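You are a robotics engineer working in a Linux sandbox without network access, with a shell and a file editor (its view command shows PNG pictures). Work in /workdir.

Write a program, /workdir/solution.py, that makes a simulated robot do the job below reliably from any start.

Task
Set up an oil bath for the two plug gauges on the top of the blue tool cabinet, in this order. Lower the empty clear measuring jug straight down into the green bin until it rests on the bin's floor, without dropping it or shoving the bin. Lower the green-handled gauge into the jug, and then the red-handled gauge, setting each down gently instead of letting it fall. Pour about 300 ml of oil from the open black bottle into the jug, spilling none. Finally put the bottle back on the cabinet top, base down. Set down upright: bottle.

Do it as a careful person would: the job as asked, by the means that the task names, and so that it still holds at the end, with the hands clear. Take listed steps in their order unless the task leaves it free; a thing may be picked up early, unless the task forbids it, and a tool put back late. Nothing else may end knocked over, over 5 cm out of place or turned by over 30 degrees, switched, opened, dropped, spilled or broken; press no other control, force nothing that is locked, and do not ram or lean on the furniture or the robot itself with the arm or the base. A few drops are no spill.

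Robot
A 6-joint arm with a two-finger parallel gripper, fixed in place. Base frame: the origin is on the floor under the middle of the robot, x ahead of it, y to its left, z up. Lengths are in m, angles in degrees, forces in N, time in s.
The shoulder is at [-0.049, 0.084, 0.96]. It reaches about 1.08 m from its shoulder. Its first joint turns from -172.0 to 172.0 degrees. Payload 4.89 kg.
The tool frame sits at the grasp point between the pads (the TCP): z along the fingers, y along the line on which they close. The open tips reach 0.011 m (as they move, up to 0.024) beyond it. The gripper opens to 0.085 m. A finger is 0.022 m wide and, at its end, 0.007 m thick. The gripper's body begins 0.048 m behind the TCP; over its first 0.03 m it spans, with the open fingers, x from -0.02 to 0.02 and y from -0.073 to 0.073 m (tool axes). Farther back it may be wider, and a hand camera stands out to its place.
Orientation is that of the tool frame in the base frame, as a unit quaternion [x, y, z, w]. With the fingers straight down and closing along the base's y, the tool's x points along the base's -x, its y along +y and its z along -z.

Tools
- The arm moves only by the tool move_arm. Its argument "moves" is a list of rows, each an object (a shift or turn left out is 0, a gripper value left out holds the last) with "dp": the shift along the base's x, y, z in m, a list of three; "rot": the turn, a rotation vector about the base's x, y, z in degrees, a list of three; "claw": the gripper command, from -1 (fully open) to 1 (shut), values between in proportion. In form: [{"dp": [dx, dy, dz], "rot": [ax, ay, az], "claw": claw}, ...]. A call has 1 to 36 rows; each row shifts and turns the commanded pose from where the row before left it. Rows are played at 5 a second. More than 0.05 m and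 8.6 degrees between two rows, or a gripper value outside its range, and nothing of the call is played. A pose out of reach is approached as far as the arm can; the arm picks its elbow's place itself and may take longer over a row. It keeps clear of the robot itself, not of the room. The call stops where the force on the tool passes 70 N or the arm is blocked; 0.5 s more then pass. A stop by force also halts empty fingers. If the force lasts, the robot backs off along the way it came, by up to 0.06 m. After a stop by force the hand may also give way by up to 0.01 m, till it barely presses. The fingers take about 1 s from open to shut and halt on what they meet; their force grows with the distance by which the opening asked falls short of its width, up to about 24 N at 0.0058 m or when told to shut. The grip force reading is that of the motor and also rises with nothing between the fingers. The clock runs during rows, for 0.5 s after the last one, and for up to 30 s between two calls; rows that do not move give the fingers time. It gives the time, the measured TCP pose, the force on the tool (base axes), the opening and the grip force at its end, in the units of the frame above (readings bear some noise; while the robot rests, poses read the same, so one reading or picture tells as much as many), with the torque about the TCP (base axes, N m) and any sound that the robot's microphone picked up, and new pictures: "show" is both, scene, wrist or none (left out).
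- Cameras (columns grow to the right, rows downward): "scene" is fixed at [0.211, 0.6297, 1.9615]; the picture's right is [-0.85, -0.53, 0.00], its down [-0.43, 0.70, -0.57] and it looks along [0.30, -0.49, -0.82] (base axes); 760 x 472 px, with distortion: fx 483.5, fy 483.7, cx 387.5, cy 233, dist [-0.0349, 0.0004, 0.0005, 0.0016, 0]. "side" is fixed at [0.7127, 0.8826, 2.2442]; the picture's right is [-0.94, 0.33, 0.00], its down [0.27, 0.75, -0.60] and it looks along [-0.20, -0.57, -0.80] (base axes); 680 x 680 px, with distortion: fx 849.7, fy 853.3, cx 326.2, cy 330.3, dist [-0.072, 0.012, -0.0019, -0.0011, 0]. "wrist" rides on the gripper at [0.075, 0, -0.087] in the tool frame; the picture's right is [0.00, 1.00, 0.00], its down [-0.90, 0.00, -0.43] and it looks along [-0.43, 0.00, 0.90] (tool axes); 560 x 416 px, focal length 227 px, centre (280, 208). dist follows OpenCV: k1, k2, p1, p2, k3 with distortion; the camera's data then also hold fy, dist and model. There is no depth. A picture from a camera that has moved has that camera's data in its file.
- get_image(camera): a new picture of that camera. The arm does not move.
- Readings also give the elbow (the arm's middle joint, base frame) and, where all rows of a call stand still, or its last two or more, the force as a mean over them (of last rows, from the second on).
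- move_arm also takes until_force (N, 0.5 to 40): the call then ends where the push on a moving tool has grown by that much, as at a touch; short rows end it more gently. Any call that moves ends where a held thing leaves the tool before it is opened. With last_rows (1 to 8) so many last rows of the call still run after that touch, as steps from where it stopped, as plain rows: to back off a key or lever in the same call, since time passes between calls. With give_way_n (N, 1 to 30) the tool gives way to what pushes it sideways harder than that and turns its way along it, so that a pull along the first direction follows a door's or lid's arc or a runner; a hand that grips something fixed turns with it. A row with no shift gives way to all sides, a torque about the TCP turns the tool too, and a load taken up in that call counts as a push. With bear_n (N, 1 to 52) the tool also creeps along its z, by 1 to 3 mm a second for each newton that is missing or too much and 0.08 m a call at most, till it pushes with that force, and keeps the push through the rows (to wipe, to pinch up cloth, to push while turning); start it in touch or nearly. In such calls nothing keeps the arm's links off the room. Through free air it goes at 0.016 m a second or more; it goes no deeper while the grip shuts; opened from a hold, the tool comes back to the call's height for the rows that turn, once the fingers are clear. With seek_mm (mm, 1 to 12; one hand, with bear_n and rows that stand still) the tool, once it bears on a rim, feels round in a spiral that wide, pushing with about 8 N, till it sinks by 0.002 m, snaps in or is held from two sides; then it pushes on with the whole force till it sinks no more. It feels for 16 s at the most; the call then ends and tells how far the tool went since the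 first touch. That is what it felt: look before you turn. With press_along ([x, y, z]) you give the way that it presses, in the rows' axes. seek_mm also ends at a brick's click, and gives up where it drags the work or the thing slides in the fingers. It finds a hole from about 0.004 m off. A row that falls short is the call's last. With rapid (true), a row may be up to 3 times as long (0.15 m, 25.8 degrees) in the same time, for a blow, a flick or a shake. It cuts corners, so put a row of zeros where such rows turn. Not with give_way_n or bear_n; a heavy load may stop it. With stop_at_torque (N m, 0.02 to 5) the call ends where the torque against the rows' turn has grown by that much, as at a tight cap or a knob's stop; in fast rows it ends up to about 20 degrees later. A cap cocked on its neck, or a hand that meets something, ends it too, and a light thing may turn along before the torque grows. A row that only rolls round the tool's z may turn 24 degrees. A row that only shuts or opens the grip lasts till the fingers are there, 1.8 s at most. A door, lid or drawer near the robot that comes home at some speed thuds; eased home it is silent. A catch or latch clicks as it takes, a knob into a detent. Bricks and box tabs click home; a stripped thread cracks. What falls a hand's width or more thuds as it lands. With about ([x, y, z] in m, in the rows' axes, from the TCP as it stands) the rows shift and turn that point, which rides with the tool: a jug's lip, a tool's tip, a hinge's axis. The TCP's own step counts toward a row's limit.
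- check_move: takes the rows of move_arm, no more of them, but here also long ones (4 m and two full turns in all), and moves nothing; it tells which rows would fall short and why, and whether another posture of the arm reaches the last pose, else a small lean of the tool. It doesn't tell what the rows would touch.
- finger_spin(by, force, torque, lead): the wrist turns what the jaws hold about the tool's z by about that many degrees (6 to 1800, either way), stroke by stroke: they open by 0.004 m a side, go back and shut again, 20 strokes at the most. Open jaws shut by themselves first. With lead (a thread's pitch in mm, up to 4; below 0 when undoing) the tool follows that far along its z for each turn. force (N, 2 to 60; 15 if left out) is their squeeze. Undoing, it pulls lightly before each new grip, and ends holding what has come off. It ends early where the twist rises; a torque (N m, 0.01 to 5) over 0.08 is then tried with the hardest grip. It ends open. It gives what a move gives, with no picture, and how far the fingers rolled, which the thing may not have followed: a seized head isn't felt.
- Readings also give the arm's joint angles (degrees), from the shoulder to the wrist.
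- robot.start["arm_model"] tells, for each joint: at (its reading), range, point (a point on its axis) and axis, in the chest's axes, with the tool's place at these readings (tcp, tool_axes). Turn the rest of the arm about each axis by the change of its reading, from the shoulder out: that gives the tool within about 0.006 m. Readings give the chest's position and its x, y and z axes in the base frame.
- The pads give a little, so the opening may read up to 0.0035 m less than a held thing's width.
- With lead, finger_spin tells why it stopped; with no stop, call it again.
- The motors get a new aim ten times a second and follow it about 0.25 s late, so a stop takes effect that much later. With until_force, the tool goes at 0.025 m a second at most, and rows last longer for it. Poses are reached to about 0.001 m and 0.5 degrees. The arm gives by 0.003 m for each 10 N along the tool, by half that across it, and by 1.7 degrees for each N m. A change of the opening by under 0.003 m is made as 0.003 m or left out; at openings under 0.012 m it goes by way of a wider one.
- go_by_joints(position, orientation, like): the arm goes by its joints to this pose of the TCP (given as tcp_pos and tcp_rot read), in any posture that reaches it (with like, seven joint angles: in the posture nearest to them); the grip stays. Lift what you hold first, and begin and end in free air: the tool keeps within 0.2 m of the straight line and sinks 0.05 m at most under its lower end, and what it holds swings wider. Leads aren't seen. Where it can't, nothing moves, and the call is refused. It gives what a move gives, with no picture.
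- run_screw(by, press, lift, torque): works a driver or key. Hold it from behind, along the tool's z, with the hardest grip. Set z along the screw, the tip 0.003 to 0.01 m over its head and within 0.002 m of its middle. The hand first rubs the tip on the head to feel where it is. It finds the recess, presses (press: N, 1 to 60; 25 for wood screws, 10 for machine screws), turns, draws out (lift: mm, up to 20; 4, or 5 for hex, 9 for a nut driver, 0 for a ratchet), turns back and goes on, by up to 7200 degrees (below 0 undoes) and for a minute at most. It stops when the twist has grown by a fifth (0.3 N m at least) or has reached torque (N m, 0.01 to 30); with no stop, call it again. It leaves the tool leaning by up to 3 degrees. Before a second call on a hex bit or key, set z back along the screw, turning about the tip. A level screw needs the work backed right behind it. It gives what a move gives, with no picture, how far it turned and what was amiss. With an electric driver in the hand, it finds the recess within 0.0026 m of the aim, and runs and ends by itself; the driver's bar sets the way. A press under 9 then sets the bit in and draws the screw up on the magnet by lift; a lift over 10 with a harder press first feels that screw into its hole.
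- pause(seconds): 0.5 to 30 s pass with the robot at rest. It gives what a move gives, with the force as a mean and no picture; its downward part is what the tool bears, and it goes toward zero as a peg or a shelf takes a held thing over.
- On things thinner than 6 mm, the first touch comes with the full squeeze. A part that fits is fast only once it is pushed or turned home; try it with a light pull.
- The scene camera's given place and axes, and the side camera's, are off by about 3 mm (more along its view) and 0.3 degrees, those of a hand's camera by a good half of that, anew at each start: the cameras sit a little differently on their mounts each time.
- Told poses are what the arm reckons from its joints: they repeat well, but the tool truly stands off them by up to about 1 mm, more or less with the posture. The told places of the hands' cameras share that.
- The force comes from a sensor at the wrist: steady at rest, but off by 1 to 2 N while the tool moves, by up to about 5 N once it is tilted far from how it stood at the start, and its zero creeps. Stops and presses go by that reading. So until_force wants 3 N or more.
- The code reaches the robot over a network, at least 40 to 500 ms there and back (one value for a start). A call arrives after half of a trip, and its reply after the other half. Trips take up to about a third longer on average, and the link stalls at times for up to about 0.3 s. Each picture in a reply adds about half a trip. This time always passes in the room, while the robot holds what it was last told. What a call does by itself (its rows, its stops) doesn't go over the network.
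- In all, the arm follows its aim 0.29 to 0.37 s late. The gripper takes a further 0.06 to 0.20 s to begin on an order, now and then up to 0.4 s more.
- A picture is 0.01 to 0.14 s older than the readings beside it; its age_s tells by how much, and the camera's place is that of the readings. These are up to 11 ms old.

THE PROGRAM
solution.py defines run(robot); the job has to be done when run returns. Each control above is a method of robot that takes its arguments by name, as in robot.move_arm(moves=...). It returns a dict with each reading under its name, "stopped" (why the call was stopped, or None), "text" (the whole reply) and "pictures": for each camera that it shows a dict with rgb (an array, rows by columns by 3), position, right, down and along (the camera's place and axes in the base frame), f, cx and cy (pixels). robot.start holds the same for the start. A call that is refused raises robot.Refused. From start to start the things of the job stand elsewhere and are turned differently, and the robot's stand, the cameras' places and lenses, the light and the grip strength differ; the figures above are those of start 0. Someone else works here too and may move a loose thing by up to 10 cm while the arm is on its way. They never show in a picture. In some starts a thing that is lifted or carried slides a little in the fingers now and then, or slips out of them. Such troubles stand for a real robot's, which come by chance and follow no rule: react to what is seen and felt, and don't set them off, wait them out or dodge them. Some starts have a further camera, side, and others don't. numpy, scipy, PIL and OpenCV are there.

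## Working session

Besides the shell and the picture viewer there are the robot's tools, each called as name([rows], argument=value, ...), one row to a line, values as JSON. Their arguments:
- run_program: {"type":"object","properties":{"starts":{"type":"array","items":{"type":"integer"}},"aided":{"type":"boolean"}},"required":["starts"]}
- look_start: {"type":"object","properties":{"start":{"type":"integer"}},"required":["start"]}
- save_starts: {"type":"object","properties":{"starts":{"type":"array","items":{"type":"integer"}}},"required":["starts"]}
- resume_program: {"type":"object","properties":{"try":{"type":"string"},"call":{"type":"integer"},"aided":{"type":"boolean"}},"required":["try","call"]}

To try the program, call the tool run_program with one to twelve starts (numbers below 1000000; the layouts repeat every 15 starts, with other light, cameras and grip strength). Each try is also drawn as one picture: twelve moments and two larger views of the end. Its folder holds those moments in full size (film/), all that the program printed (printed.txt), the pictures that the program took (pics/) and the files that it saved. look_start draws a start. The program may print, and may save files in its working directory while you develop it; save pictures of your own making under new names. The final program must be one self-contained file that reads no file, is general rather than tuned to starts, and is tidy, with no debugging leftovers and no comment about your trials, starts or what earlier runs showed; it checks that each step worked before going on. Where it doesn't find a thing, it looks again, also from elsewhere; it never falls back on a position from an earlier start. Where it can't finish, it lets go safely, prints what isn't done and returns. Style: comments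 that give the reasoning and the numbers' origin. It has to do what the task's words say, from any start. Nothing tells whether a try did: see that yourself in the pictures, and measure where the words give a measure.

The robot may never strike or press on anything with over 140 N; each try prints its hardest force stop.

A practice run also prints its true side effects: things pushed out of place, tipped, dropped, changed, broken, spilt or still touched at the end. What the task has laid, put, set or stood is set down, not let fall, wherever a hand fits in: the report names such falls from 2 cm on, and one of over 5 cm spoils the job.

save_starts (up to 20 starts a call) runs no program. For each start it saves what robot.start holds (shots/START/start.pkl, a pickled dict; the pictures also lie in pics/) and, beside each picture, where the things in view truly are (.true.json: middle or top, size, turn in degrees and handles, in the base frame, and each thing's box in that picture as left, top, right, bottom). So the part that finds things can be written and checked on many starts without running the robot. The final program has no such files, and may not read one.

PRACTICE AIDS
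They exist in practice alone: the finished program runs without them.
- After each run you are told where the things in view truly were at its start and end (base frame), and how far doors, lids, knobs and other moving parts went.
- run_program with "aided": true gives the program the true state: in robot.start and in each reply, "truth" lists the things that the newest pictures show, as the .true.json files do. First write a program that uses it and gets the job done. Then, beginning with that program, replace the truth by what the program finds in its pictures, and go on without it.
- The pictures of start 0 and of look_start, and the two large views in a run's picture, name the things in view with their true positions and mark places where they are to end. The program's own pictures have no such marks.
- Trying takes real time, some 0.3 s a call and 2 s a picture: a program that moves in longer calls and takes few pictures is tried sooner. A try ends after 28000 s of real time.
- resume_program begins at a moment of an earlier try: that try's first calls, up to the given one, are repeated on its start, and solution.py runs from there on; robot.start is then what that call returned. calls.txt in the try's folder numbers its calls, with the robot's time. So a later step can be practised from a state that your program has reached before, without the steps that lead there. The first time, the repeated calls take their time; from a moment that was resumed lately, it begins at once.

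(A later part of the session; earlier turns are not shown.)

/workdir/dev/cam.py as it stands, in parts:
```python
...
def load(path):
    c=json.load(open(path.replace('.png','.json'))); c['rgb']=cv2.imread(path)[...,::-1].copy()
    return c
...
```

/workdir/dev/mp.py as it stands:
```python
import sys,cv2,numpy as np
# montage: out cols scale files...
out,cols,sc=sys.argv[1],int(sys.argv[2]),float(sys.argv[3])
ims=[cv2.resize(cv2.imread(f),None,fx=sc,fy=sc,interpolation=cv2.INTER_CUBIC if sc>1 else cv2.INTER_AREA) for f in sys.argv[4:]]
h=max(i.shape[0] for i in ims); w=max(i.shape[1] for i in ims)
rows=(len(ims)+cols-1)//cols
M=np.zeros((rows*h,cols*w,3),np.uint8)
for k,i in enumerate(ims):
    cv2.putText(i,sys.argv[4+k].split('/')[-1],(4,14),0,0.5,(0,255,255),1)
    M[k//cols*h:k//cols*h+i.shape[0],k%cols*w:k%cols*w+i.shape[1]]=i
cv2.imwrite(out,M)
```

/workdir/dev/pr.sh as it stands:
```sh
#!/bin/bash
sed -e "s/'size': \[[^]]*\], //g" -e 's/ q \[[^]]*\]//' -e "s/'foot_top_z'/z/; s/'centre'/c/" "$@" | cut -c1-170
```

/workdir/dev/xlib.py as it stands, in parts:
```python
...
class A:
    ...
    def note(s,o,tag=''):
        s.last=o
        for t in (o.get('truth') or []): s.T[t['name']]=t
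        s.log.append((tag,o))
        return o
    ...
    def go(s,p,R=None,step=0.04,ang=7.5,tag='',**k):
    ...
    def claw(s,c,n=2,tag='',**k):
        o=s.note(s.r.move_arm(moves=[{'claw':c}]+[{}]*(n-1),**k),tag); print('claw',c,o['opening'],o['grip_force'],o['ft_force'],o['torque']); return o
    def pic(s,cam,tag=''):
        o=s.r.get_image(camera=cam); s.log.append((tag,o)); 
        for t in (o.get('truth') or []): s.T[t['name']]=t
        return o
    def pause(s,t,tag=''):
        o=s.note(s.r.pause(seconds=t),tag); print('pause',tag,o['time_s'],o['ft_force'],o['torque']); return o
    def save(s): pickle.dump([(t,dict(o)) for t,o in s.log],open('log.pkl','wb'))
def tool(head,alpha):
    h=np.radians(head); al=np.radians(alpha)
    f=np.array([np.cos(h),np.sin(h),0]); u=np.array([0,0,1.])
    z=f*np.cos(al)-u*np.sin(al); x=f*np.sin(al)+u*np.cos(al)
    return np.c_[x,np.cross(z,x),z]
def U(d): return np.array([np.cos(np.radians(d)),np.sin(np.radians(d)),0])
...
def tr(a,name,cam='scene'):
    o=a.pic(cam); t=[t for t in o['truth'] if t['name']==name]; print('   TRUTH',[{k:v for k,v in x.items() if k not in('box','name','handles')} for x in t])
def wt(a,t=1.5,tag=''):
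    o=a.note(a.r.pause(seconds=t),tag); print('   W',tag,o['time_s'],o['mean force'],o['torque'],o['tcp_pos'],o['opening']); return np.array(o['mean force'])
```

View /workdir/dev/m.png

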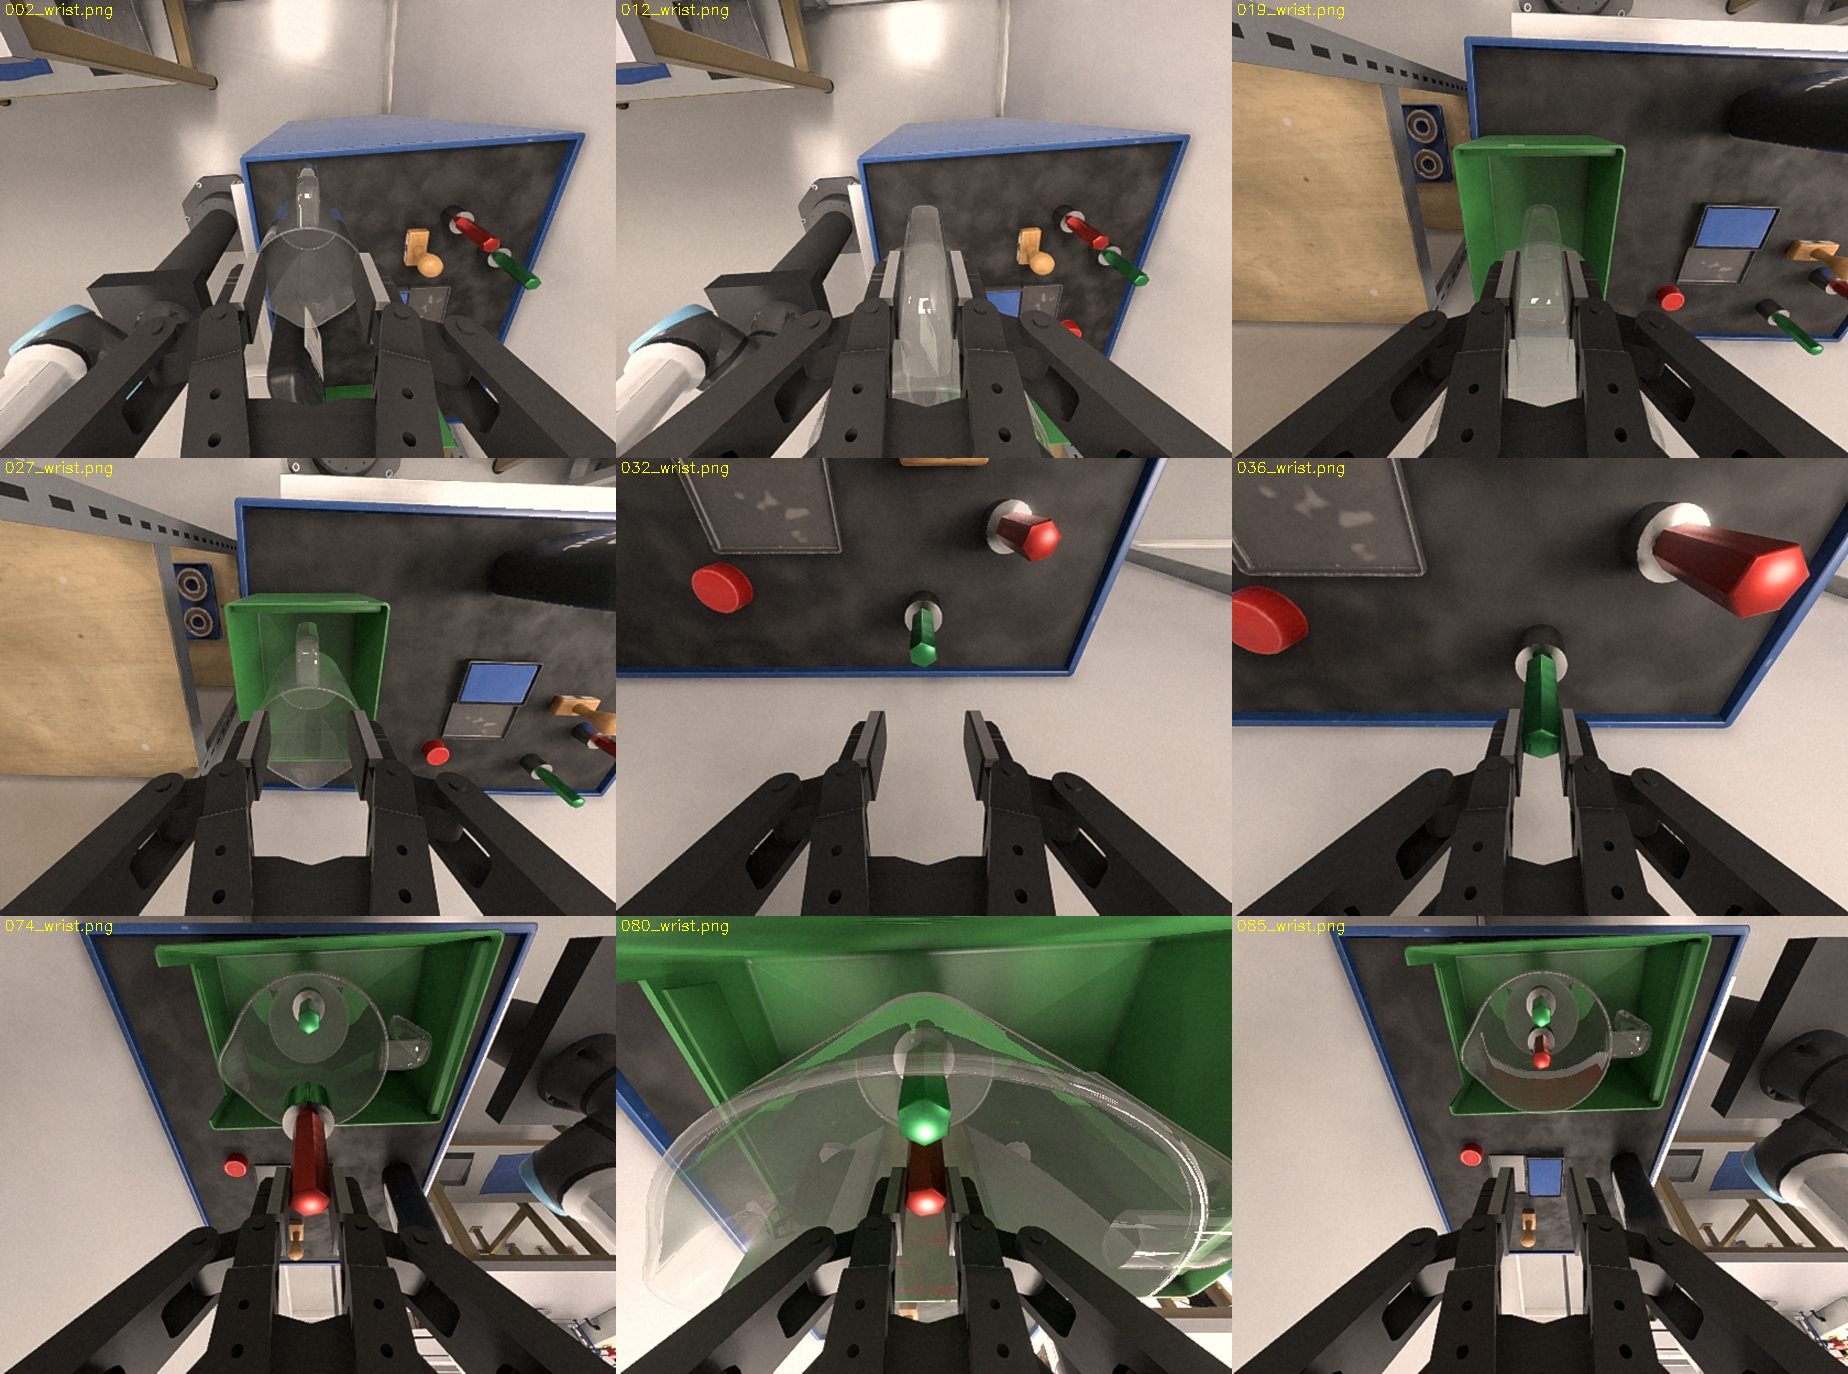

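```bash
cd /workdir; cat > dev/x4.py <<'E'
def run(robot):
    a=A(robot); T=a.T
    bc=np.array([0.446,0.16,0.96]); hd=-75; al=20
    g=bc-0.020*U(hd)+0.105*Z; R=tool(hd,al)
    a.go([0.45,0.3,1.33],tool(hd,90),tag='via'); a.claw(-1,1)
    a.go(g-0.08*U(hd)+0.12*Z,R,tag='pre0')
    a.go(g-0.08*U(hd)+0.01*Z,R,tag='pre'); a.pic('wrist')
    a.go(g,R,step=.02,tag='at',until_force=4); wt(a); a.pic('wrist')
    a.claw(1,3); wt(a); tr(a,'motor oil bottle')
    a.go(g+0.03*Z,R,step=.01,tag='lift'); wt(a); tr(a,'motor oil bottle'); a.pic('wrist')
    a.go(g+0.12*Z,R,step=.02,tag='lift'); wt(a)
    for i in range(4):
        a.go(g+0.17*Z,R,step=.02,tag='up'); wt(a)
        a.go(g+0.12*Z,R,step=.02,tag='dn'); wt(a)
    for i in range(4):
        a.go(g+0.123*Z,R,step=.02,tag='up'); wt(a)
        a.go(g+0.12*Z,R,step=.02,tag='dn'); wt(a)
    for i in range(3):
        a.go(g+0.12*Z,tool(hd,al+2),tag='t'); wt(a)
        a.go(g+0.12*Z,R,tag='t'); wt(a)
    for i in range(3):
        a.go(g+0.12*Z,tool(hd,al+20),ang=3,tag='T'); wt(a)
        a.go(g+0.12*Z,R,ang=3,tag='T'); wt(a)
    for i in range(4): wt(a,10)
    tr(a,'motor oil bottle')
    a.save()
E
cat dev/xlib.py dev/x4.py > solution.py
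```

```text
(no output)
```

resume_program(try="004_start1", call=71, aided=true)

```text
start 1: the program ran to its end; ended at 298 s after 78 calls; force stops 0; side effects: oil bottle is still touched; picture: runs/005_start1/film.png
truly, at the start (base frame, m): measuring jug middle [0.476, 0.366, 1.032], turned 86.0 degrees; parts bin middle [0.603, -0.13, 1.022], turned 92.0 degrees; green plug gauge middle [0.767, 0.285, 1.008], turned 37.0 degrees; red plug gauge middle [0.697, 0.349, 1.008], turned 76.0 degrees; motor oil bottle middle [0.446, 0.16, 1.071], turned -75.0 degrees; tool cabinet top top [0.618, 0.12, 0.96], turned -90.0 degrees
truly, at the end (base frame, m): measuring jug middle [0.601, -0.128, 1.036], turned -176.0 degrees; parts bin middle [0.603, -0.13, 1.022], turned 92.0 degrees; green plug gauge middle [0.617, -0.149, 1.016], turned -59.0 degrees; red plug gauge middle [0.616, -0.106, 1.016], turned 166.0 degrees; motor oil bottle middle [0.446, 0.159, 1.192], turned -75.0 degrees; tool cabinet top top [0.618, 0.12, 0.96], turned -90.0 degrees; ink pad middle [0.645, 0.16, 0.968], turned -90.0 degrees; rubber stamp middle [0.645, 0.3, 0.999], turned -90.0 degrees; top tool cabinet drawer middle [0.516, 0.12, 0.863], slid to 0.0 (shut 0.0, open 0.375); lid middle [0.745, 0.1, 0.971], turned -90.0 degrees; second tool cabinet drawer middle [0.516, 0.12, 0.755], slid to 0.0 (shut 0.0, open 0.375)
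truly, parts that move: top tool cabinet drawer slides from 0 (shut) to 375 (open) mm: 0 at the start, 0 to 0 on the way, 0 at the end; second tool cabinet drawer slides from 0 (shut) to 375 (open) mm: 0 at the start, 0 to 0 on the way, 0 at the end; third tool cabinet drawer slides from 0 (shut) to 375 (open) mm: 0 at the start, 0 to 0 on the way, 0 at the end
err mm [ 0.7 -0.1  0. ] deg [-0.1 -0.4 -0.1] q [35.6, 3.8, 0.0, 92.4, 55.1, 150.4, -44.3] F [-0.5, -5.4, -6.1]
   W  219.9 [-0.65, -5.06, -6.38] [0.63, 0.07, 0.39] [0.4413, 0.1791, 1.185] 0.0571
t t 220.8 err mm [-0.1  0.4 -0.2] deg [-0.1  0.2 -0.1] q [36.0, 4.8, 0.0, 91.9, 51.9, 151.3, -41.7] F [-0.6, -5.6, -5.6]
   W  222.9 [-0.55, -5.7, -5.65] [0.74, 0.1, 0.39] [0.4407, 0.1796, 1.1848] 0.0571
t t 224.0 err mm [-0.1 -0.   0. ] deg [-0.1 -0.  -0. ] q [35.6, 3.8, 0.0, 92.4, 55.0, 150.2, -44.8] F [-0.4, -5.8, -5.6]
   W  226.1 [-0.26, -5.52, -6.08] [0.71, 0.09, 0.35] [0.4404, 0.1789, 1.1853] 0.0571
t t 227.0 err mm [ 0.4 -0.1  0.1] deg [0.1 0.1 0.5] q [36.0, 4.4, 0.0, 92.4, 52.9, 151.6, -42.5] F [-1.2, -5.5, -6.1]
   W  229.1 [-1.01, -5.44, -6.18] [0.65, 0.05, 0.46] [0.4416, 0.1791, 1.185] 0.0571
T t 231.2 err mm [-0.2 -0.1  0.5] deg [ 0.  -0.2 -0.3] q [31.2, -2.2, 0.0, 94.0, 73.3, 137.3, -65.2] F [-0.1, -3.6, -6.0]
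   W  233.4 [0.16, -3.57, -5.83] [0.61, 0.1, 0.17] [0.4406, 0.1793, 1.1855] 0.0571
T t 235.7 err mm [ 0.4  0.4 -0.4] deg [ 0.3  0.1 -0.1] q [35.9, 4.6, 0.0, 92.1, 52.6, 151.2, -42.2] F [-0.9, -5.4, -6.4]
   W  237.8 [-0.84, -5.72, -6.37] [0.67, 0.05, 0.45] [0.4402, 0.1792, 1.1842] 0.0571
T t 239.9 err mm [0.9 0.2 0.3] deg [-0.5 -0.1 -0. ] q [31.3, -2.0, 0.0, 93.9, 73.0, 137.7, -65.2] F [0.0, -3.7, -6.5]
   W  242.0 [0.14, -4.04, -6.55] [0.61, 0.06, 0.22] [0.4418, 0.1797, 1.185] 0.0571
T t 244.4 err mm [-0.1 -0.9  0. ] deg [0.4 0.1 0.1] q [35.9, 4.2, 0.0, 92.5, 53.2, 151.3, -42.7] F [0.3, -5.1, -5.9]
   W  246.6 [0.28, -5.36, -5.98] [0.67, 0.11, 0.29] [0.4407, 0.1784, 1.1849] 0.0571
T t 248.8 err mm [-0.1  0.1  0. ] deg [-0.3 -0.1 -0.1] q [31.3, -2.0, 0.0, 93.9, 73.0, 137.6, -65.1] F [-0.1, -4.2, -6.4]
   W  250.9 [-0.26, -4.29, -6.09] [0.65, 0.04, 0.25] [0.4408, 0.1792, 1.1848] 0.0571
T t 253.3 err mm [-0.1 -0.4  0.4] deg [ 0.2 -0.   0.2] q [35.9, 4.4, 0.0, 92.2, 52.6, 151.3, -42.2] F [-0.6, -5.4, -6.6]
   W  255.4 [-0.57, -5.36, -6.55] [0.61, 0.05, 0.42] [0.4406, 0.1789, 1.1853] 0.0571
   W  266.1 [-0.57, -5.37, -6.53] [0.6, 0.05, 0.38] [0.4406, 0.1789, 1.1853] 0.0571
   W  276.7 [-0.55, -5.34, -6.54] [0.6, 0.06, 0.38] [0.4406, 0.1789, 1.1853] 0.0571
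   W  287.3 [-0.53, -5.36, -6.55] [0.59, 0.05, 0.4] [0.4406, 0.1789, 1.1853] 0.0571
   W  298.0 [-0.51, -5.34, -6.55] [0.62, 0.07, 0.36] [0.4406, 0.1789, 1.1853] 0.0571
   TRUTH [{'centre': [0.446, 0.159, 1.192], 'size': [0.117, 0.058, 0.223], 'yaw': -75.0, 'tilt': 0, 'foot_top_z': [1.08, 1.303]}]
```

```bash
cd /workdir; dev/pr.sh runs/005_start1/printed.txt | grep -E '(  W|TRUTH|claw|STOP)' | head -30;  P=runs/005_start1/pics; ls $P | grep png | tr '\n' ' '; python3 dev/mp.py dev/m.png 3 1.1 $(ls $P/*wrist.png | tail -3)
```

```text
claw -1 0.0851 0.1 [-0.3, -0.5, 0.1] [0.09, -0.08, -0.01]
   W  146.1 [-1.15, -5.19, 0.82] [0.48, 0.0, 0.47] [0.4415, 0.1796, 1.0648] 0.0851
claw 1 0.0571 36.0 [-0.9, -5.0, 1.1] [0.54, 0.04, 0.44]
   W  150.5 [-0.43, -5.61, 1.33] [0.68, 0.08, 0.41] [0.4413, 0.1795, 1.0648] 0.0571
   TRUTH [{c: [0.447, 0.16, 1.072], 'yaw': -75.0, 'tilt': 0, z: [0.96, 1.183]}]
   W  154.3 [-0.57, -5.53, -5.43] [0.73, 0.09, 0.36] [0.4409, 0.18, 1.0951] 0.0571
   TRUTH [{c: [0.446, 0.16, 1.102], 'yaw': -75.0, 'tilt': 0, z: [0.99, 1.213]}]
   W  158.6 [-1.08, -5.02, -5.78] [0.71, 0.06, 0.43] [0.4411, 0.1794, 1.1853] 0.0571
   W  162.0 [-0.3, -5.32, -6.39] [0.6, 0.08, 0.35] [0.4401, 0.1788, 1.2349] 0.0571
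   W  165.5 [-0.53, -4.88, -5.79] [0.68, 0.09, 0.38] [0.4411, 0.1797, 1.1853] 0.0571
   W  168.9 [-0.8, -5.56, -6.68] [0.6, 0.04, 0.42] [0.4413, 0.1797, 1.2351] 0.0571
   W  172.3 [-0.51, -5.41, -5.68] [0.73, 0.08, 0.43] [0.4407, 0.1795, 1.1851] 0.0571
   W  175.8 [-1.1, -6.19, -5.8] [0.74, 0.07, 0.48] [0.4404, 0.1788, 1.2351] 0.0571
   W  179.2 [-0.85, -5.37, -5.83] [0.69, 0.07, 0.45] [0.4407, 0.1794, 1.185] 0.0571
   W  182.7 [-0.44, -6.3, -7.05] [0.59, 0.06, 0.39] [0.4406, 0.1792, 1.2348] 0.0571
   W  186.1 [-0.15, -5.69, -6.22] [0.69, 0.09, 0.37] [0.4409, 0.1795, 1.1848] 0.0571
   W  189.2 [0.35, -5.49, -5.59] [0.74, 0.14, 0.26] [0.4411, 0.1795, 1.188] 0.0571
   W  192.2 [-0.19, -5.18, -6.11] [0.66, 0.08, 0.37] [0.4403, 0.1787, 1.1855] 0.0571
   W  195.2 [-0.73, -5.07, -7.0] [0.52, 0.03, 0.43] [0.4411, 0.1798, 1.1879] 0.0571
   W  198.3 [-0.56, -5.66, -6.46] [0.62, 0.07, 0.42] [0.4402, 0.1793, 1.1848] 0.0571
   W  201.3 [-0.42, -5.81, -6.89] [0.57, 0.06, 0.38] [0.4413, 0.1794, 1.188] 0.0571
   W  204.4 [-0.21, -5.39, -5.31] [0.76, 0.12, 0.36] [0.4409, 0.1788, 1.1848] 0.0571
   W  207.4 [-0.21, -5.19, -6.1] [0.64, 0.09, 0.35] [0.4406, 0.1795, 1.1884] 0.0571
   W  210.6 [-0.74, -5.3, -6.02] [0.69, 0.07, 0.44] [0.441, 0.1793, 1.1849] 0.0571
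   W  213.8 [-0.85, -5.27, -5.86] [0.71, 0.06, 0.42] [0.441, 0.1799, 1.1854] 0.0571
   W  216.8 [-0.33, -5.84, -6.53] [0.66, 0.07, 0.37] [0.4401, 0.1792, 1.1845] 0.0571
   W  219.9 [-0.65, -5.06, -6.38] [0.63, 0.07, 0.39] [0.4413, 0.1791, 1.185] 0.0571
   W  222.9 [-0.55, -5.7, -5.65] [0.74, 0.1, 0.39] [0.4407, 0.1796, 1.1848] 0.0571
   W  226.1 [-0.26, -5.52, -6.08] [0.71, 0.09, 0.35] [0.4404, 0.1789, 1.1853] 0.0571
   W  229.1 [-1.01, -5.44, -6.18] [0.65, 0.05, 0.46] [0.4416, 0.1791, 1.185] 0.0571
092_scene.png 098_wrist.png 102_wrist.png 105_scene.png 108_scene.png 109_wrist.png 183_scene.png 
```

View /workdir/dev/m.png

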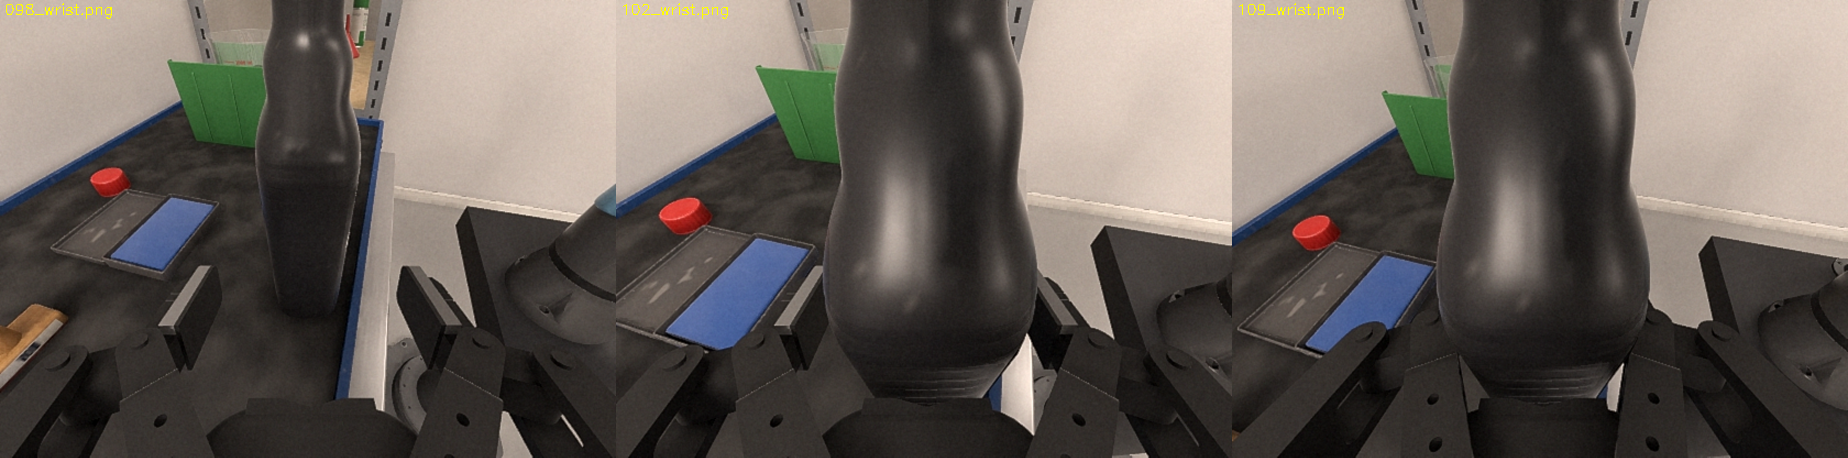

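```bash
cd /workdir; python3 - <<'E'
import pickle,numpy as np
from scipy.spatial.transform import Rotation as Rot
L=pickle.load(open('runs/005_start1/log.pkl','rb'))
rows=[]
for t,o in L:
    if 'mean force' in o and o['opening']<0.06 and o['tcp_pos'][2]>1.09 and 'torque' in o and o['ft_force'][2]<-4:
        R=Rot.from_quat(o['tcp_rot']).as_matrix()
        if abs(R[2,2]+0.342)<0.01: rows.append(np.r_[R.T@o['mean force'],R.T@o['torque']])
X=np.array(rows); print(len(X),X.mean(0),X.std(0))
for f,t in((0,4),(1,3)):
    k=np.polyfit(X[:,f],X[:,t],1); print(k,np.std(X[:,t]-np.polyval(k,X[:,f])))
print(np.round(X[:,:3],2).T)
E
cat > dev/x5.py <<'E'
PROF=np.array([(0.0585,0.0),(0.0585,0.05),(0.0585,0.1),(0.0585,0.12),(0.0585,0.13),(0.0585,0.14),(0.056,0.15),(0.051,0.16),(0.031,0.18),(0.017,0.193),(0.016,0.21)])
def pose(ja,hd,al,th,back=0.02,clear=0.012):
    t=np.radians(th); c,s=np.cos(t),np.sin(t)
    d=PROF-PROF[-1]; fw=d[:,0]*c+d[:,1]*s; dn=d[:,0]*s-d[:,1]*c
    xs=np.linspace(-0.05,0,20); h=np.interp(xs,fw,dn).max()+clear
    lip=ja-back*U(hd)+Z*h
    v=np.array([-0.020,0.105])-PROF[-1]
    return lip+(v[0]*c+v[1]*s)*U(hd)+(-v[0]*s+v[1]*c)*Z,tool(hd,al+th),h
def run(robot):
    a=A(robot); T=a.T
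    ja=np.array([0.616,-0.127,1.109]); hd=-80; al=20
    a.go(a.p+0.1*Z,tag='up')
    p,R,h=pose(ja,hd,al,40); a.go(p+0.03*Z,R,ang=3,step=.02,tag='to'); a.go(p,R,tag='to'); a.pic('scene'); a.pic('wrist')
    w0=wt(a)
    for th in np.arange(46,92,3):
        p,R,h=pose(ja,hd,al,th); a.go(p,R,ang=1.5,tag=f'th{th} h{h:.3f}')
        f=[]
        for i in range(8):
            o=a.note(robot.pause(seconds=0.5),f'p{th}'); f.append((o['time_s'],o['mean force'][2]))
        print('   ',th,[x[1] for x in f],f[0][0],f[-1][0])
        if f[-1][1]>w0[2]+2.4 and th>70: break
    a.pic('scene'); a.pic('wrist'); a.pic('side')
    p,R,h=pose(ja,hd,al,60); a.go(p,R,ang=2,tag='back'); wt(a)
    a.go(p+0.11*U(hd-90)+0.0*Z,R,tag='look'); a.pic('wrist'); a.pic('scene'); tr(a,'motor oil bottle')
    a.save()
E
cat dev/xlib.py dev/x5.py > solution.py; tail -3 runs/005_start1/calls.txt
```

```text
28 [-4.05528199  1.9063064   6.96636913  0.4025064  -0.65242063 -0.0411145 ] [0.42768619 0.34535658 0.35430295 0.05006549 0.06272575 0.00661325]
[-0.14267283 -1.23099917] 0.01453195401391238
[0.13276945 0.14940715] 0.02010158035228435
[[-3.32 -3.86 -4.29 -3.87 -4.52 -3.6  -3.5  -3.81 -4.54 -4.   -3.4  -4.02
  -4.99 -4.25 -4.59 -3.2  -4.05 -3.98 -4.24 -3.49 -4.1  -4.14 -3.78 -4.41
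  -4.39 -4.4  -4.41 -4.41]
 [ 1.98  2.32  1.7   1.76  2.19  1.88  2.71  2.19  2.05  1.62  1.08  1.53
   2.    2.03  1.94  1.58  1.52  2.12  1.79  1.98  2.4   2.3   1.13  1.94
   1.95  1.92  1.9   1.88]
 [ 6.74  6.29  6.92  6.29  7.14  6.73  7.32  6.65  8.05  7.24  6.99  6.76
   6.8   7.2   7.52  6.68  6.75  6.67  7.46  6.97  6.8   7.18  7.    6.98
   6.98  6.96  6.99  6.98]]
147 287.3 s pause
148 298.0 s pause
149 298.1 s get_image
```

resume_program(try="005_start1", call=149, aided=true)

```text
start 1: the program ran to its end; ended at 479 s after 159 calls; force stops 0; side effects: oil bottle tipped; oil bottle is still touched; picture: runs/006_start1/film.png
truly, at the start (base frame, m): measuring jug middle [0.476, 0.366, 1.032], turned 86.0 degrees; parts bin middle [0.603, -0.13, 1.022], turned 92.0 degrees; green plug gauge middle [0.767, 0.285, 1.008], turned 37.0 degrees; red plug gauge middle [0.697, 0.349, 1.008], turned 76.0 degrees; motor oil bottle middle [0.446, 0.16, 1.071], turned -75.0 degrees; tool cabinet top top [0.618, 0.12, 0.96], turned -90.0 degrees
truly, at the end (base frame, m): measuring jug middle [0.601, -0.128, 1.036], turned -176.0 degrees; parts bin middle [0.603, -0.13, 1.022], turned 92.0 degrees; green plug gauge middle [0.617, -0.149, 1.016], turned -59.0 degrees; red plug gauge middle [0.616, -0.106, 1.016], turned 166.0 degrees; motor oil bottle middle [0.488, -0.034, 1.162], turned -80.0 degrees; tool cabinet top top [0.618, 0.12, 0.96], turned -90.0 degrees; ink pad middle [0.645, 0.16, 0.968], turned -90.0 degrees; top tool cabinet drawer middle [0.516, 0.12, 0.863], slid to 0.0 (shut 0.0, open 0.375); lid middle [0.745, 0.1, 0.971], turned -90.0 degrees; rubber stamp middle [0.645, 0.3, 0.999], turned -90.0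 degrees; second tool cabinet drawer middle [0.516, 0.12, 0.755], slid to 0.0 (shut 0.0, open 0.375)
truly, parts that move: top tool cabinet drawer slides from 0 (shut) to 375 (open) mm: 0 at the start, 0 to 0 on the way, 0 at the end; second tool cabinet drawer slides from 0 (shut) to 375 (open) mm: 0 at the start, 0 to 0 on the way, 0 at the end; third tool cabinet drawer slides from 0 (shut) to 375 (open) mm: 0 at the start, 0 to 0 on the way, 0 at the end
 mm [-0.1  0.2  0.3] deg [-0.1 -0.1 -0. ] q [-11.8, 2.8, 0.0, 82.5, 87.6, 95.7, -111.9] F [-0.4, -0.5, -6.6]
    64 [-6.59, -6.59, -6.61, -6.59, -6.56, -6.57, -6.59, -6.6] 370.1 378.0
th67 h0.079 t 379.3 err mm [-0.2 -0.6  0.1] deg [-0.   0.  -0.1] q [-13.1, 3.2, 0.0, 81.6, 86.0, 92.8, -113.1] F [-0.5, -1.0, -6.6]
    67 [-6.6, -6.58, -6.59, -6.61, -6.62, -6.63, -6.6, -6.6] 380.4 388.2
th70 h0.075 t 389.4 err mm [-0.3  0.1 -0.1] deg [ 0.  0. -0.] q [-14.3, 3.5, 0.0, 80.7, 84.2, 90.1, -114.3] F [-0.8, 0.6, -7.9]
    70 [-7.87, -7.87, -7.87, -7.87, -7.89, -7.9, -7.87, -7.87] 390.5 398.3
th73 h0.070 t 399.6 err mm [ 0.  -0.3 -0.4] deg [ 0.  -0.2 -0. ] q [-15.7, 3.8, 0.0, 80.0, 82.6, 87.3, -115.6] F [-0.4, 0.1, -7.7]
    73 [-7.52, -7.51, -7.52, -7.52, -7.53, -7.54, -7.54, -7.49] 400.8 408.6
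th76 h0.066 t 410.0 err mm [0.6 0.1 0.4] deg [-0.3  0.1 -0.2] q [-16.7, 4.4, 0.0, 78.7, 80.5, 84.9, -116.8] F [0.2, 0.1, -7.5]
    76 [-7.45, -7.44, -7.46, -7.46, -7.45, -7.45, -7.47, -7.47] 411.1 419.0
th79 h0.062 t 420.3 err mm [-0.6 -0.5 -0.6] deg [0.3 0.2 0. ] q [-18.4, 4.8, 0.0, 78.0, 78.3, 81.8, -118.7] F [-0.5, 1.0, -7.3]
    79 [-7.2, -7.2, -7.24, -7.24, -7.25, -7.23, -7.22, -7.23] 421.4 429.3
th82 h0.057 t 430.4 err mm [-0.   0.4 -0.2] deg [-0.1 -0.2  0. ] q [-19.5, 5.2, 0.0, 77.3, 76.8, 79.6, -120.1] F [-0.3, 0.5, -7.4]
    82 [-7.38, -7.38, -7.37, -7.32, -7.34, -7.34, -7.35, -7.34] 431.5 439.4
th85 h0.053 t 440.7 err mm [-0.3  0.1 -0.1] deg [ 0.2 -0.2  0. ] q [-20.8, 5.9, 0.0, 76.3, 74.4, 76.9, -121.8] F [0.1, 0.4, -7.2]
    85 [-7.31, -7.27, -7.23, -7.21, -7.19, -7.18, -7.18, -7.16] 441.8 449.7
th88 h0.049 t 450.8 err mm [ 0.6 -0.1  0.3] deg [-0.1  0.3  0.1] q [-21.9, 6.9, 0.0, 74.8, 71.8, 75.0, -123.2] F [-0.8, 1.3, -7.1]
    88 [-7.14, -7.02, -6.94, -6.89, -6.84, -6.79, -6.77, -6.77] 452.0 459.8
th91 h0.046 t 461.1 err mm [-0.5 -0.3  0.4] deg [-0.2  0.   0.1] q [-23.3, 7.3, 0.0, 74.2, 69.6, 72.6, -125.2] F [-0.2, 1.1, -6.4]
    91 [-6.34, -6.21, -6.11, -6.04, -6.02, -5.97, -5.96, -5.93] 462.3 470.1
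back t 474.6 err mm [ 0.2  0.2 -0.6] deg [ 0.2 -0.2  0. ] q [-10.3, 2.5, 0.0, 84.0, 90.2, 99.1, -110.6] F [0.0, -0.1, -5.4]
   W  476.7 [-0.06, -0.24, -5.41] [-0.03, -0.03, 0.02] [0.5939, 0.0001, 1.177] 0.0571
look t 478.1 err mm [ 0.   0.  -1.3] deg [-0.1  0.2  0. ] q [-15.5, -12.7, 0.0, 97.9, 89.4, 99.2, -115.8] F [0.1, -1.3, -5.1]
   TRUTH [{'centre': [0.488, -0.034, 1.162], 'size': [0.117, 0.058, 0.223], 'yaw': -80.0, 'tilt': 52, 'foot_top_z': [1.048, 1.277]}]
```

```bash
cd /workdir; dev/pr.sh runs/006_start1/printed.txt | grep -v '^th' | head -16;  P=runs/006_start1/pics; ls $P | grep png | tr '\n' ' '; python3 dev/mp.py dev/m.png 3 1.0 $(ls $P/*.png | tail -7 | sed -n '1p;3p;4p;5p;6p;7p')
```

```text
up t 299.5 err mm [ 0.1  0.  -0.3] deg [-0.1 -0.   0.1] F [0.2, -6.1, -6.0]
to t 303.2 err mm [-0.  -0.4 -0.1] deg [-0.4 -0.  -0.3] F [0.0, -2.2, -6.0]
to t 304.1 err mm [-0.2  0.1 -0.1] deg [0.  0.2 0.3] F [-0.1, -1.8, -5.8]
   W  306.6 [-0.09, -1.72, -6.34] [0.3, 0.02, 0.08] [0.5963, -0.0138, 1.189] 0.0571
    46 [-6.19, -6.19, -6.17, -6.2, -6.15, -6.18, -6.2, -6.19] 309.2 317.2
    49 [-6.36, -6.37, -6.35, -6.36, -6.38, -6.36, -6.36, -6.37] 319.4 327.3
    52 [-6.73, -6.75, -6.74, -6.75, -6.76, -6.77, -6.75, -6.75] 329.5 337.4
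    55 [-7.02, -7.02, -7.02, -7.03, -7.04, -7.03, -7.06, -7.02] 339.6 347.5
    58 [-7.35, -7.36, -7.36, -7.35, -7.36, -7.36, -7.35, -7.36] 349.9 357.8
    61 [-7.45, -7.45, -7.42, -7.43, -7.43, -7.43, -7.43, -7.42] 360.0 367.9
    64 [-6.59, -6.59, -6.61, -6.59, -6.56, -6.57, -6.59, -6.6] 370.1 378.0
    67 [-6.6, -6.58, -6.59, -6.61, -6.62, -6.63, -6.6, -6.6] 380.4 388.2
    70 [-7.87, -7.87, -7.87, -7.87, -7.89, -7.9, -7.87, -7.87] 390.5 398.3
    73 [-7.52, -7.51, -7.52, -7.52, -7.53, -7.54, -7.54, -7.49] 400.8 408.6
    76 [-7.45, -7.44, -7.46, -7.46, -7.45, -7.45, -7.47, -7.47] 411.1 419.0
    79 [-7.2, -7.2, -7.24, -7.24, -7.25, -7.23, -7.22, -7.23] 421.4 429.3
186_scene.png 190_scene.png 191_wrist.png 345_scene.png 346_wrist.png 347_side.png 351_wrist.png 352_scene.png 353_scene.png 
```

View /workdir/dev/m.png

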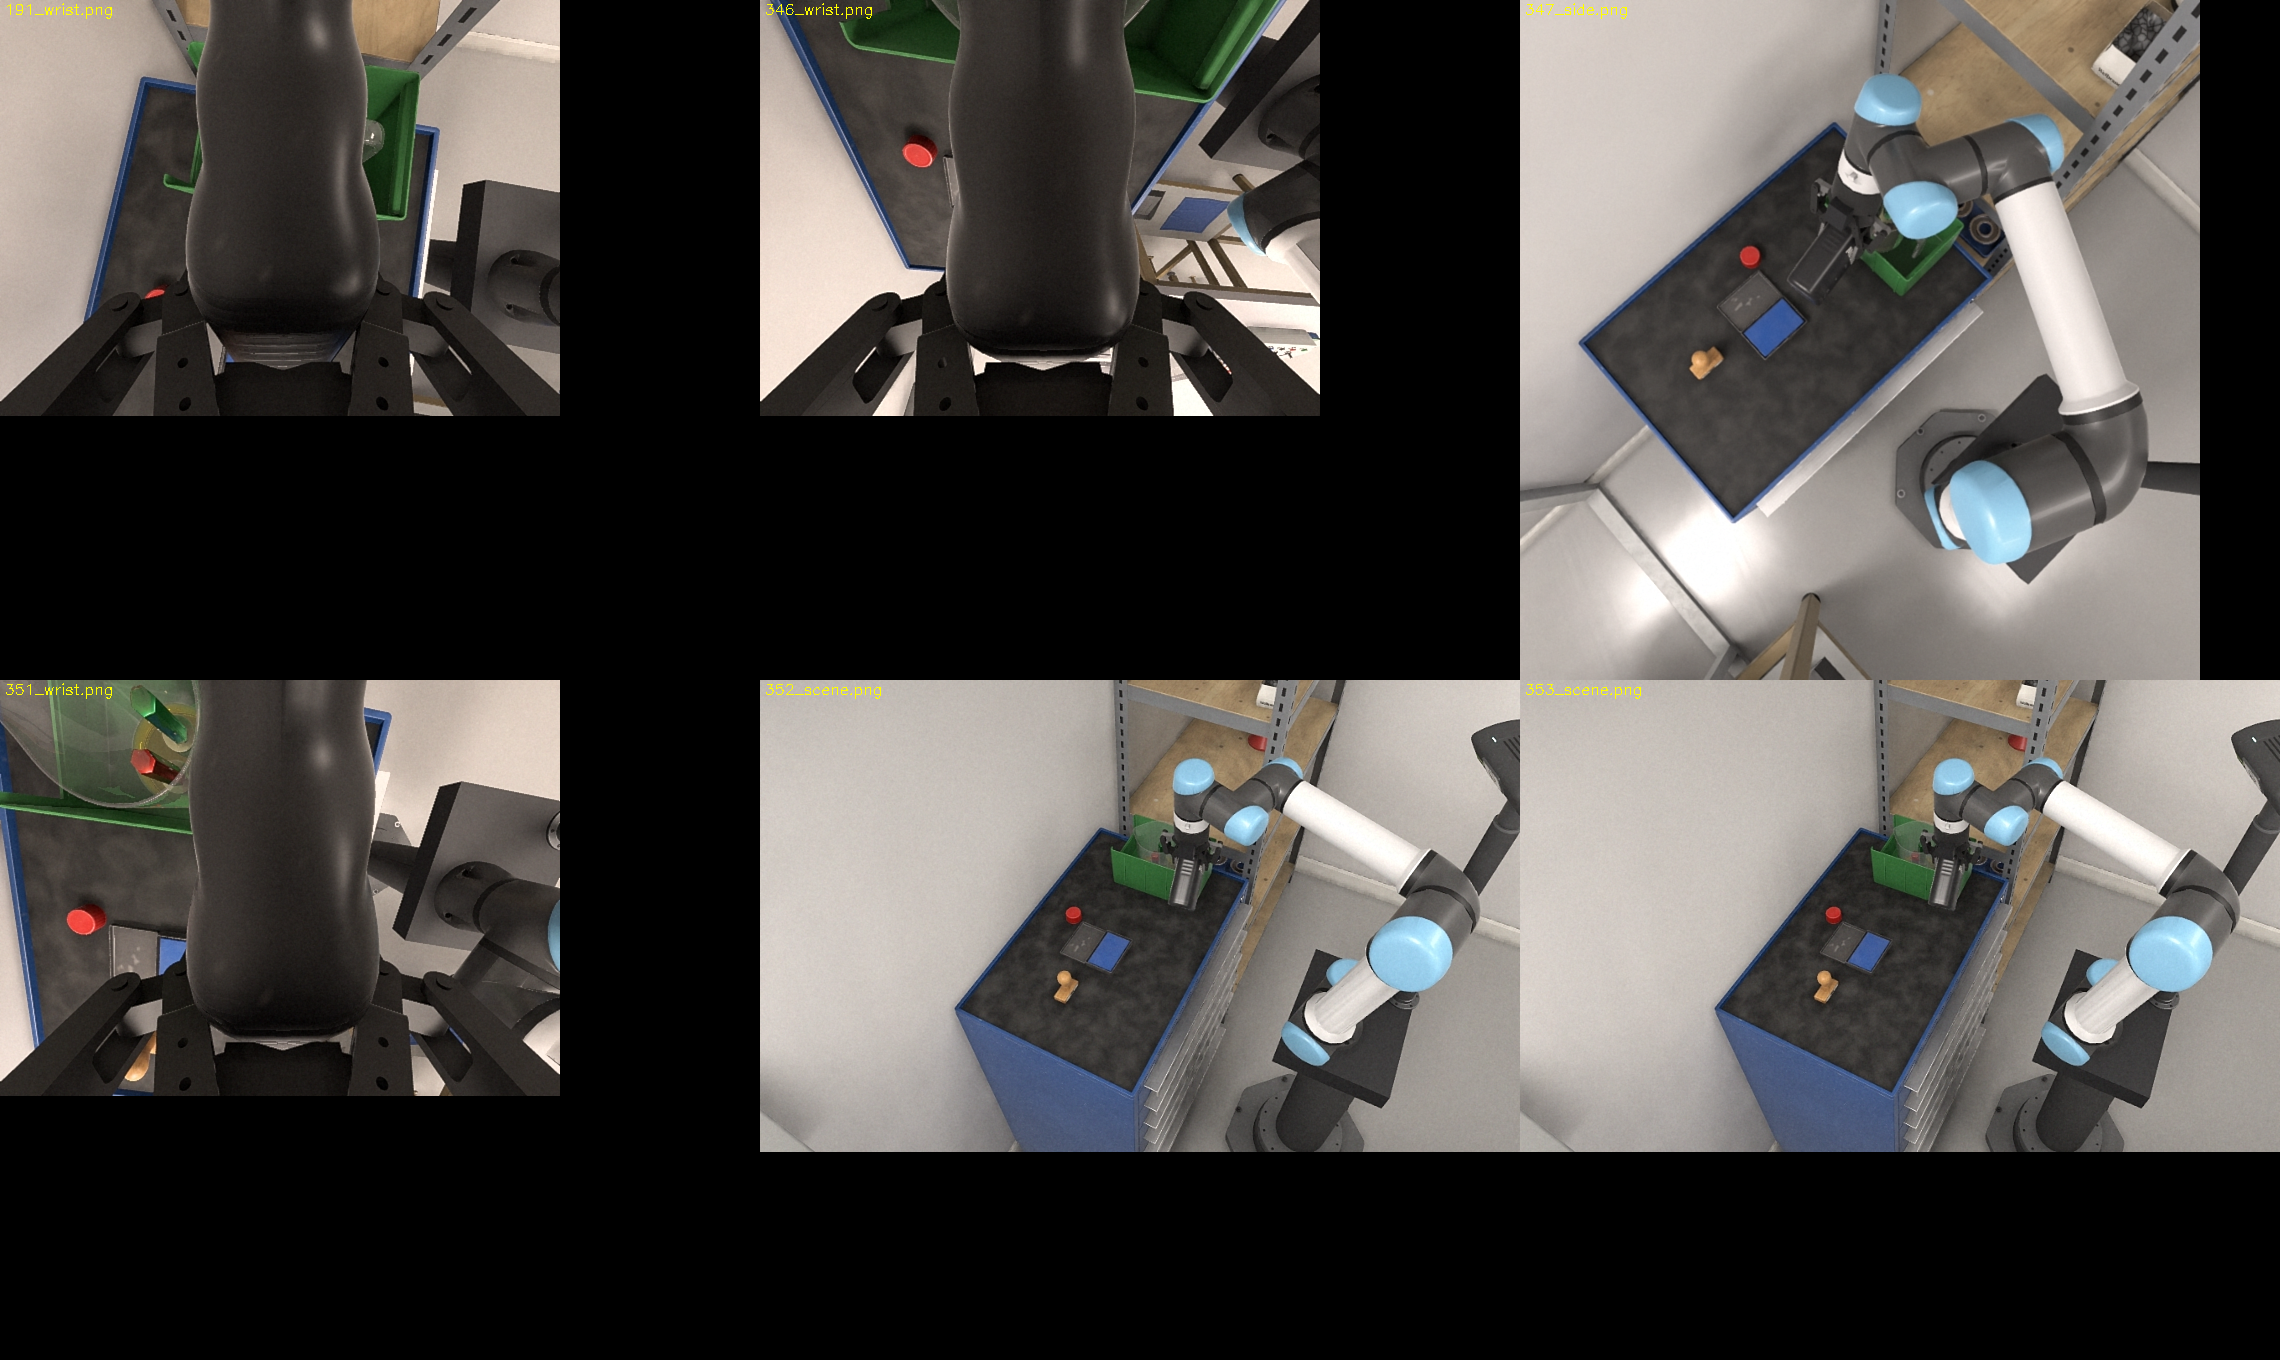

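```bash
cd /workdir; python3 - <<'E'
import pickle,numpy as np
from scipy.spatial.transform import Rotation as Rot
L=pickle.load(open('runs/006_start1/log.pkl','rb'))
G={}
for t,o in L:
    if 'mean force' in o and t.startswith('p'):
        R=Rot.from_quat(o['tcp_rot']).as_matrix()
        G.setdefault(t,[]).append(np.r_[R.T@o['ft_force'],R.T@o['torque'],R.T@o['mean force'],o['opening']])
for t,v in G.items():
    v=np.array(v); Ts=v[:,4]+0.142*v[:,6]; Ts2=v[:,4]+0.142*v[:,0]
    print(t,np.round(v.mean(0)[:6],3),'Ts %.3f sd %.3f %.3f'%(Ts.mean(),Ts.std(),Ts2.std()),v[0,-1])
for t,o in L:
    for x in o.get('truth') or []:
        if x['name']=='motor oil bottle' and o.get('pictures'): print(t,o.get('time_s'),list(o['pictures']),x['centre'],x['tilt'],[k for k in x])
print([x for x in L[-1][1]['truth'] if 'jug' in x['name']])
E
```

```text
p46 [-0.624  0.435  6.478  0.095 -0.323 -0.047] Ts -0.411 sd 0.010 0.008 0.0571
p49 [-1.062  0.199  6.471  0.056 -0.193 -0.039] Ts -0.344 sd 0.014 0.006 0.0571
p52 [-1.478  0.333  6.628  0.074 -0.073 -0.031] Ts -0.285 sd 0.012 0.006 0.0571
p55 [-0.323  0.103  7.215  0.047 -0.171 -0.025] Ts -0.220 sd 0.011 0.005 0.0571
p58 [-0.67   0.854  7.384  0.138 -0.06  -0.014] Ts -0.156 sd 0.016 0.007 0.0571
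p61 [-9.350e-01 -1.730e-01  7.357e+00 -2.000e-03  4.000e-02 -1.300e-02] Ts -0.087 sd 0.012 0.005 0.0571
p64 [-2.470e-01  3.760e-01  6.586e+00  6.500e-02  9.000e-03  1.000e-03] Ts -0.024 sd 0.015 0.005 0.0571
p67 [ 3.670e-01  9.120e-01  6.566e+00  1.400e-01 -6.000e-03 -3.000e-03] Ts 0.045 sd 0.011 0.005 0.0571
p70 [-6.590e-01  6.460e-01  7.888e+00  1.080e-01  2.070e-01  5.000e-03] Ts 0.114 sd 0.012 0.004 0.0571
p73 [8.600e-02 3.790e-01 7.504e+00 5.800e-02 1.490e-01 6.000e-03] Ts 0.151 sd 0.019 0.005 0.0571
p76 [ 0.774 -0.458  7.358 -0.048  0.113  0.009] Ts 0.221 sd 0.013 0.005 0.0571
p79 [0.119 0.3   7.29  0.071 0.268 0.021] Ts 0.281 sd 0.011 0.005 0.0571
p82 [0.863 0.255 7.316 0.051 0.213 0.019] Ts 0.336 sd 0.021 0.008 0.0571
p85 [ 1.545e+00 -5.000e-02  7.015e+00  5.000e-03  1.680e-01  2.100e-02] Ts 0.381 sd 0.015 0.006 0.0571
p88 [0.515 0.618 7.049 0.119 0.331 0.028] Ts 0.413 sd 0.009 0.005 0.0571
p91 [ 0.956 -0.08   6.11   0.018  0.287  0.026] Ts 0.419 sd 0.021 0.011 0.0571
 298.1 ['scene'] [0.446, 0.159, 1.192] 0 ['name', 'centre', 'size', 'yaw', 'tilt', 'foot_top_z']
 None ['scene'] [0.6, -0.033, 1.181] 40 ['name', 'centre', 'size', 'yaw', 'tilt', 'foot_top_z']
 None ['wrist'] [0.6, -0.033, 1.181] 40 ['name', 'centre', 'size', 'yaw', 'tilt', 'foot_top_z']
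 None ['scene'] [0.595, -0.011, 1.173] 83 ['name', 'centre', 'size', 'yaw', 'tilt', 'foot_top_z']
 None ['wrist'] [0.595, -0.011, 1.173] 83 ['name', 'centre', 'size', 'yaw', 'tilt', 'foot_top_z']
 None ['side'] [0.595, -0.011, 1.173] 83 ['name', 'centre', 'size', 'yaw', 'tilt', 'foot_top_z']
 None ['wrist'] [0.488, -0.034, 1.162] 52 ['name', 'centre', 'size', 'yaw', 'tilt', 'foot_top_z']
 None ['scene'] [0.488, -0.034, 1.162] 52 ['name', 'centre', 'size', 'yaw', 'tilt', 'foot_top_z']
 None ['scene'] [0.488, -0.034, 1.162] 52 ['name', 'centre', 'size', 'yaw', 'tilt', 'foot_top_z']
[{'name': 'measuring jug', 'centre': [0.601, -0.128, 1.036], 'size': [0.173, 0.12, 0.145], 'yaw': -176.0, 'tilt': 0, 'foot_top_z': [0.964, 1.109], 'handles': [[0.521, -0.133, 1.044]]}]
```

save_starts(starts=[15,16,17,18,19,20,21,22,23,24,25,26,27,28,29,30,31,32,33,34])

```text
shots/15: start.pkl, pics/000_scene.true.json, pics/000_wrist.true.json, pics/000_side.true.json
shots/16: start.pkl, pics/000_scene.true.json, pics/000_wrist.true.json, pics/000_side.true.json
shots/17: start.pkl, pics/000_scene.true.json, pics/000_wrist.true.json, pics/000_side.true.json
shots/18: start.pkl, pics/000_scene.true.json, pics/000_wrist.true.json, pics/000_side.true.json
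shots/19: start.pkl, pics/000_scene.true.json, pics/000_wrist.true.json, pics/000_side.true.json
shots/20: start.pkl, pics/000_scene.true.json, pics/000_wrist.true.json, pics/000_side.true.json
shots/21: start.pkl, pics/000_scene.true.json, pics/000_wrist.true.json, pics/000_side.true.json
shots/22: start.pkl, pics/000_scene.true.json, pics/000_wrist.true.json, pics/000_side.true.json
shots/23: start.pkl, pics/000_scene.true.json, pics/000_wrist.true.json, pics/000_side.true.json
shots/24: start.pkl, pics/000_scene.true.json, pics/000_wrist.true.json, pics/000_side.true.json
shots/25: start.pkl, pics/000_scene.true.json, pics/000_wrist.true.json, pics/000_side.true.json
shots/26: start.pkl, pics/000_scene.true.json, pics/000_wrist.true.json, pics/000_side.true.json
shots/27: start.pkl, pics/000_scene.true.json, pics/000_wrist.true.json, pics/000_side.true.json
shots/28: start.pkl, pics/000_scene.true.json, pics/000_wrist.true.json, pics/000_side.true.json
shots/29: start.pkl, pics/000_scene.true.json, pics/000_wrist.true.json, pics/000_side.true.json
shots/30: start.pkl, pics/000_scene.true.json, pics/000_wrist.true.json, pics/000_side.true.json
shots/31: start.pkl, pics/000_scene.true.json, pics/000_wrist.true.json, pics/000_side.true.json
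shots/32: start.pkl, pics/000_scene.true.json, pics/000_wrist.true.json
shots/33: start.pkl, pics/000_scene.true.json, pics/000_wrist.true.json, pics/000_side.true.json
shots/34: start.pkl, pics/000_scene.true.json, pics/000_wrist.true.json, pics/000_side.true.json
```

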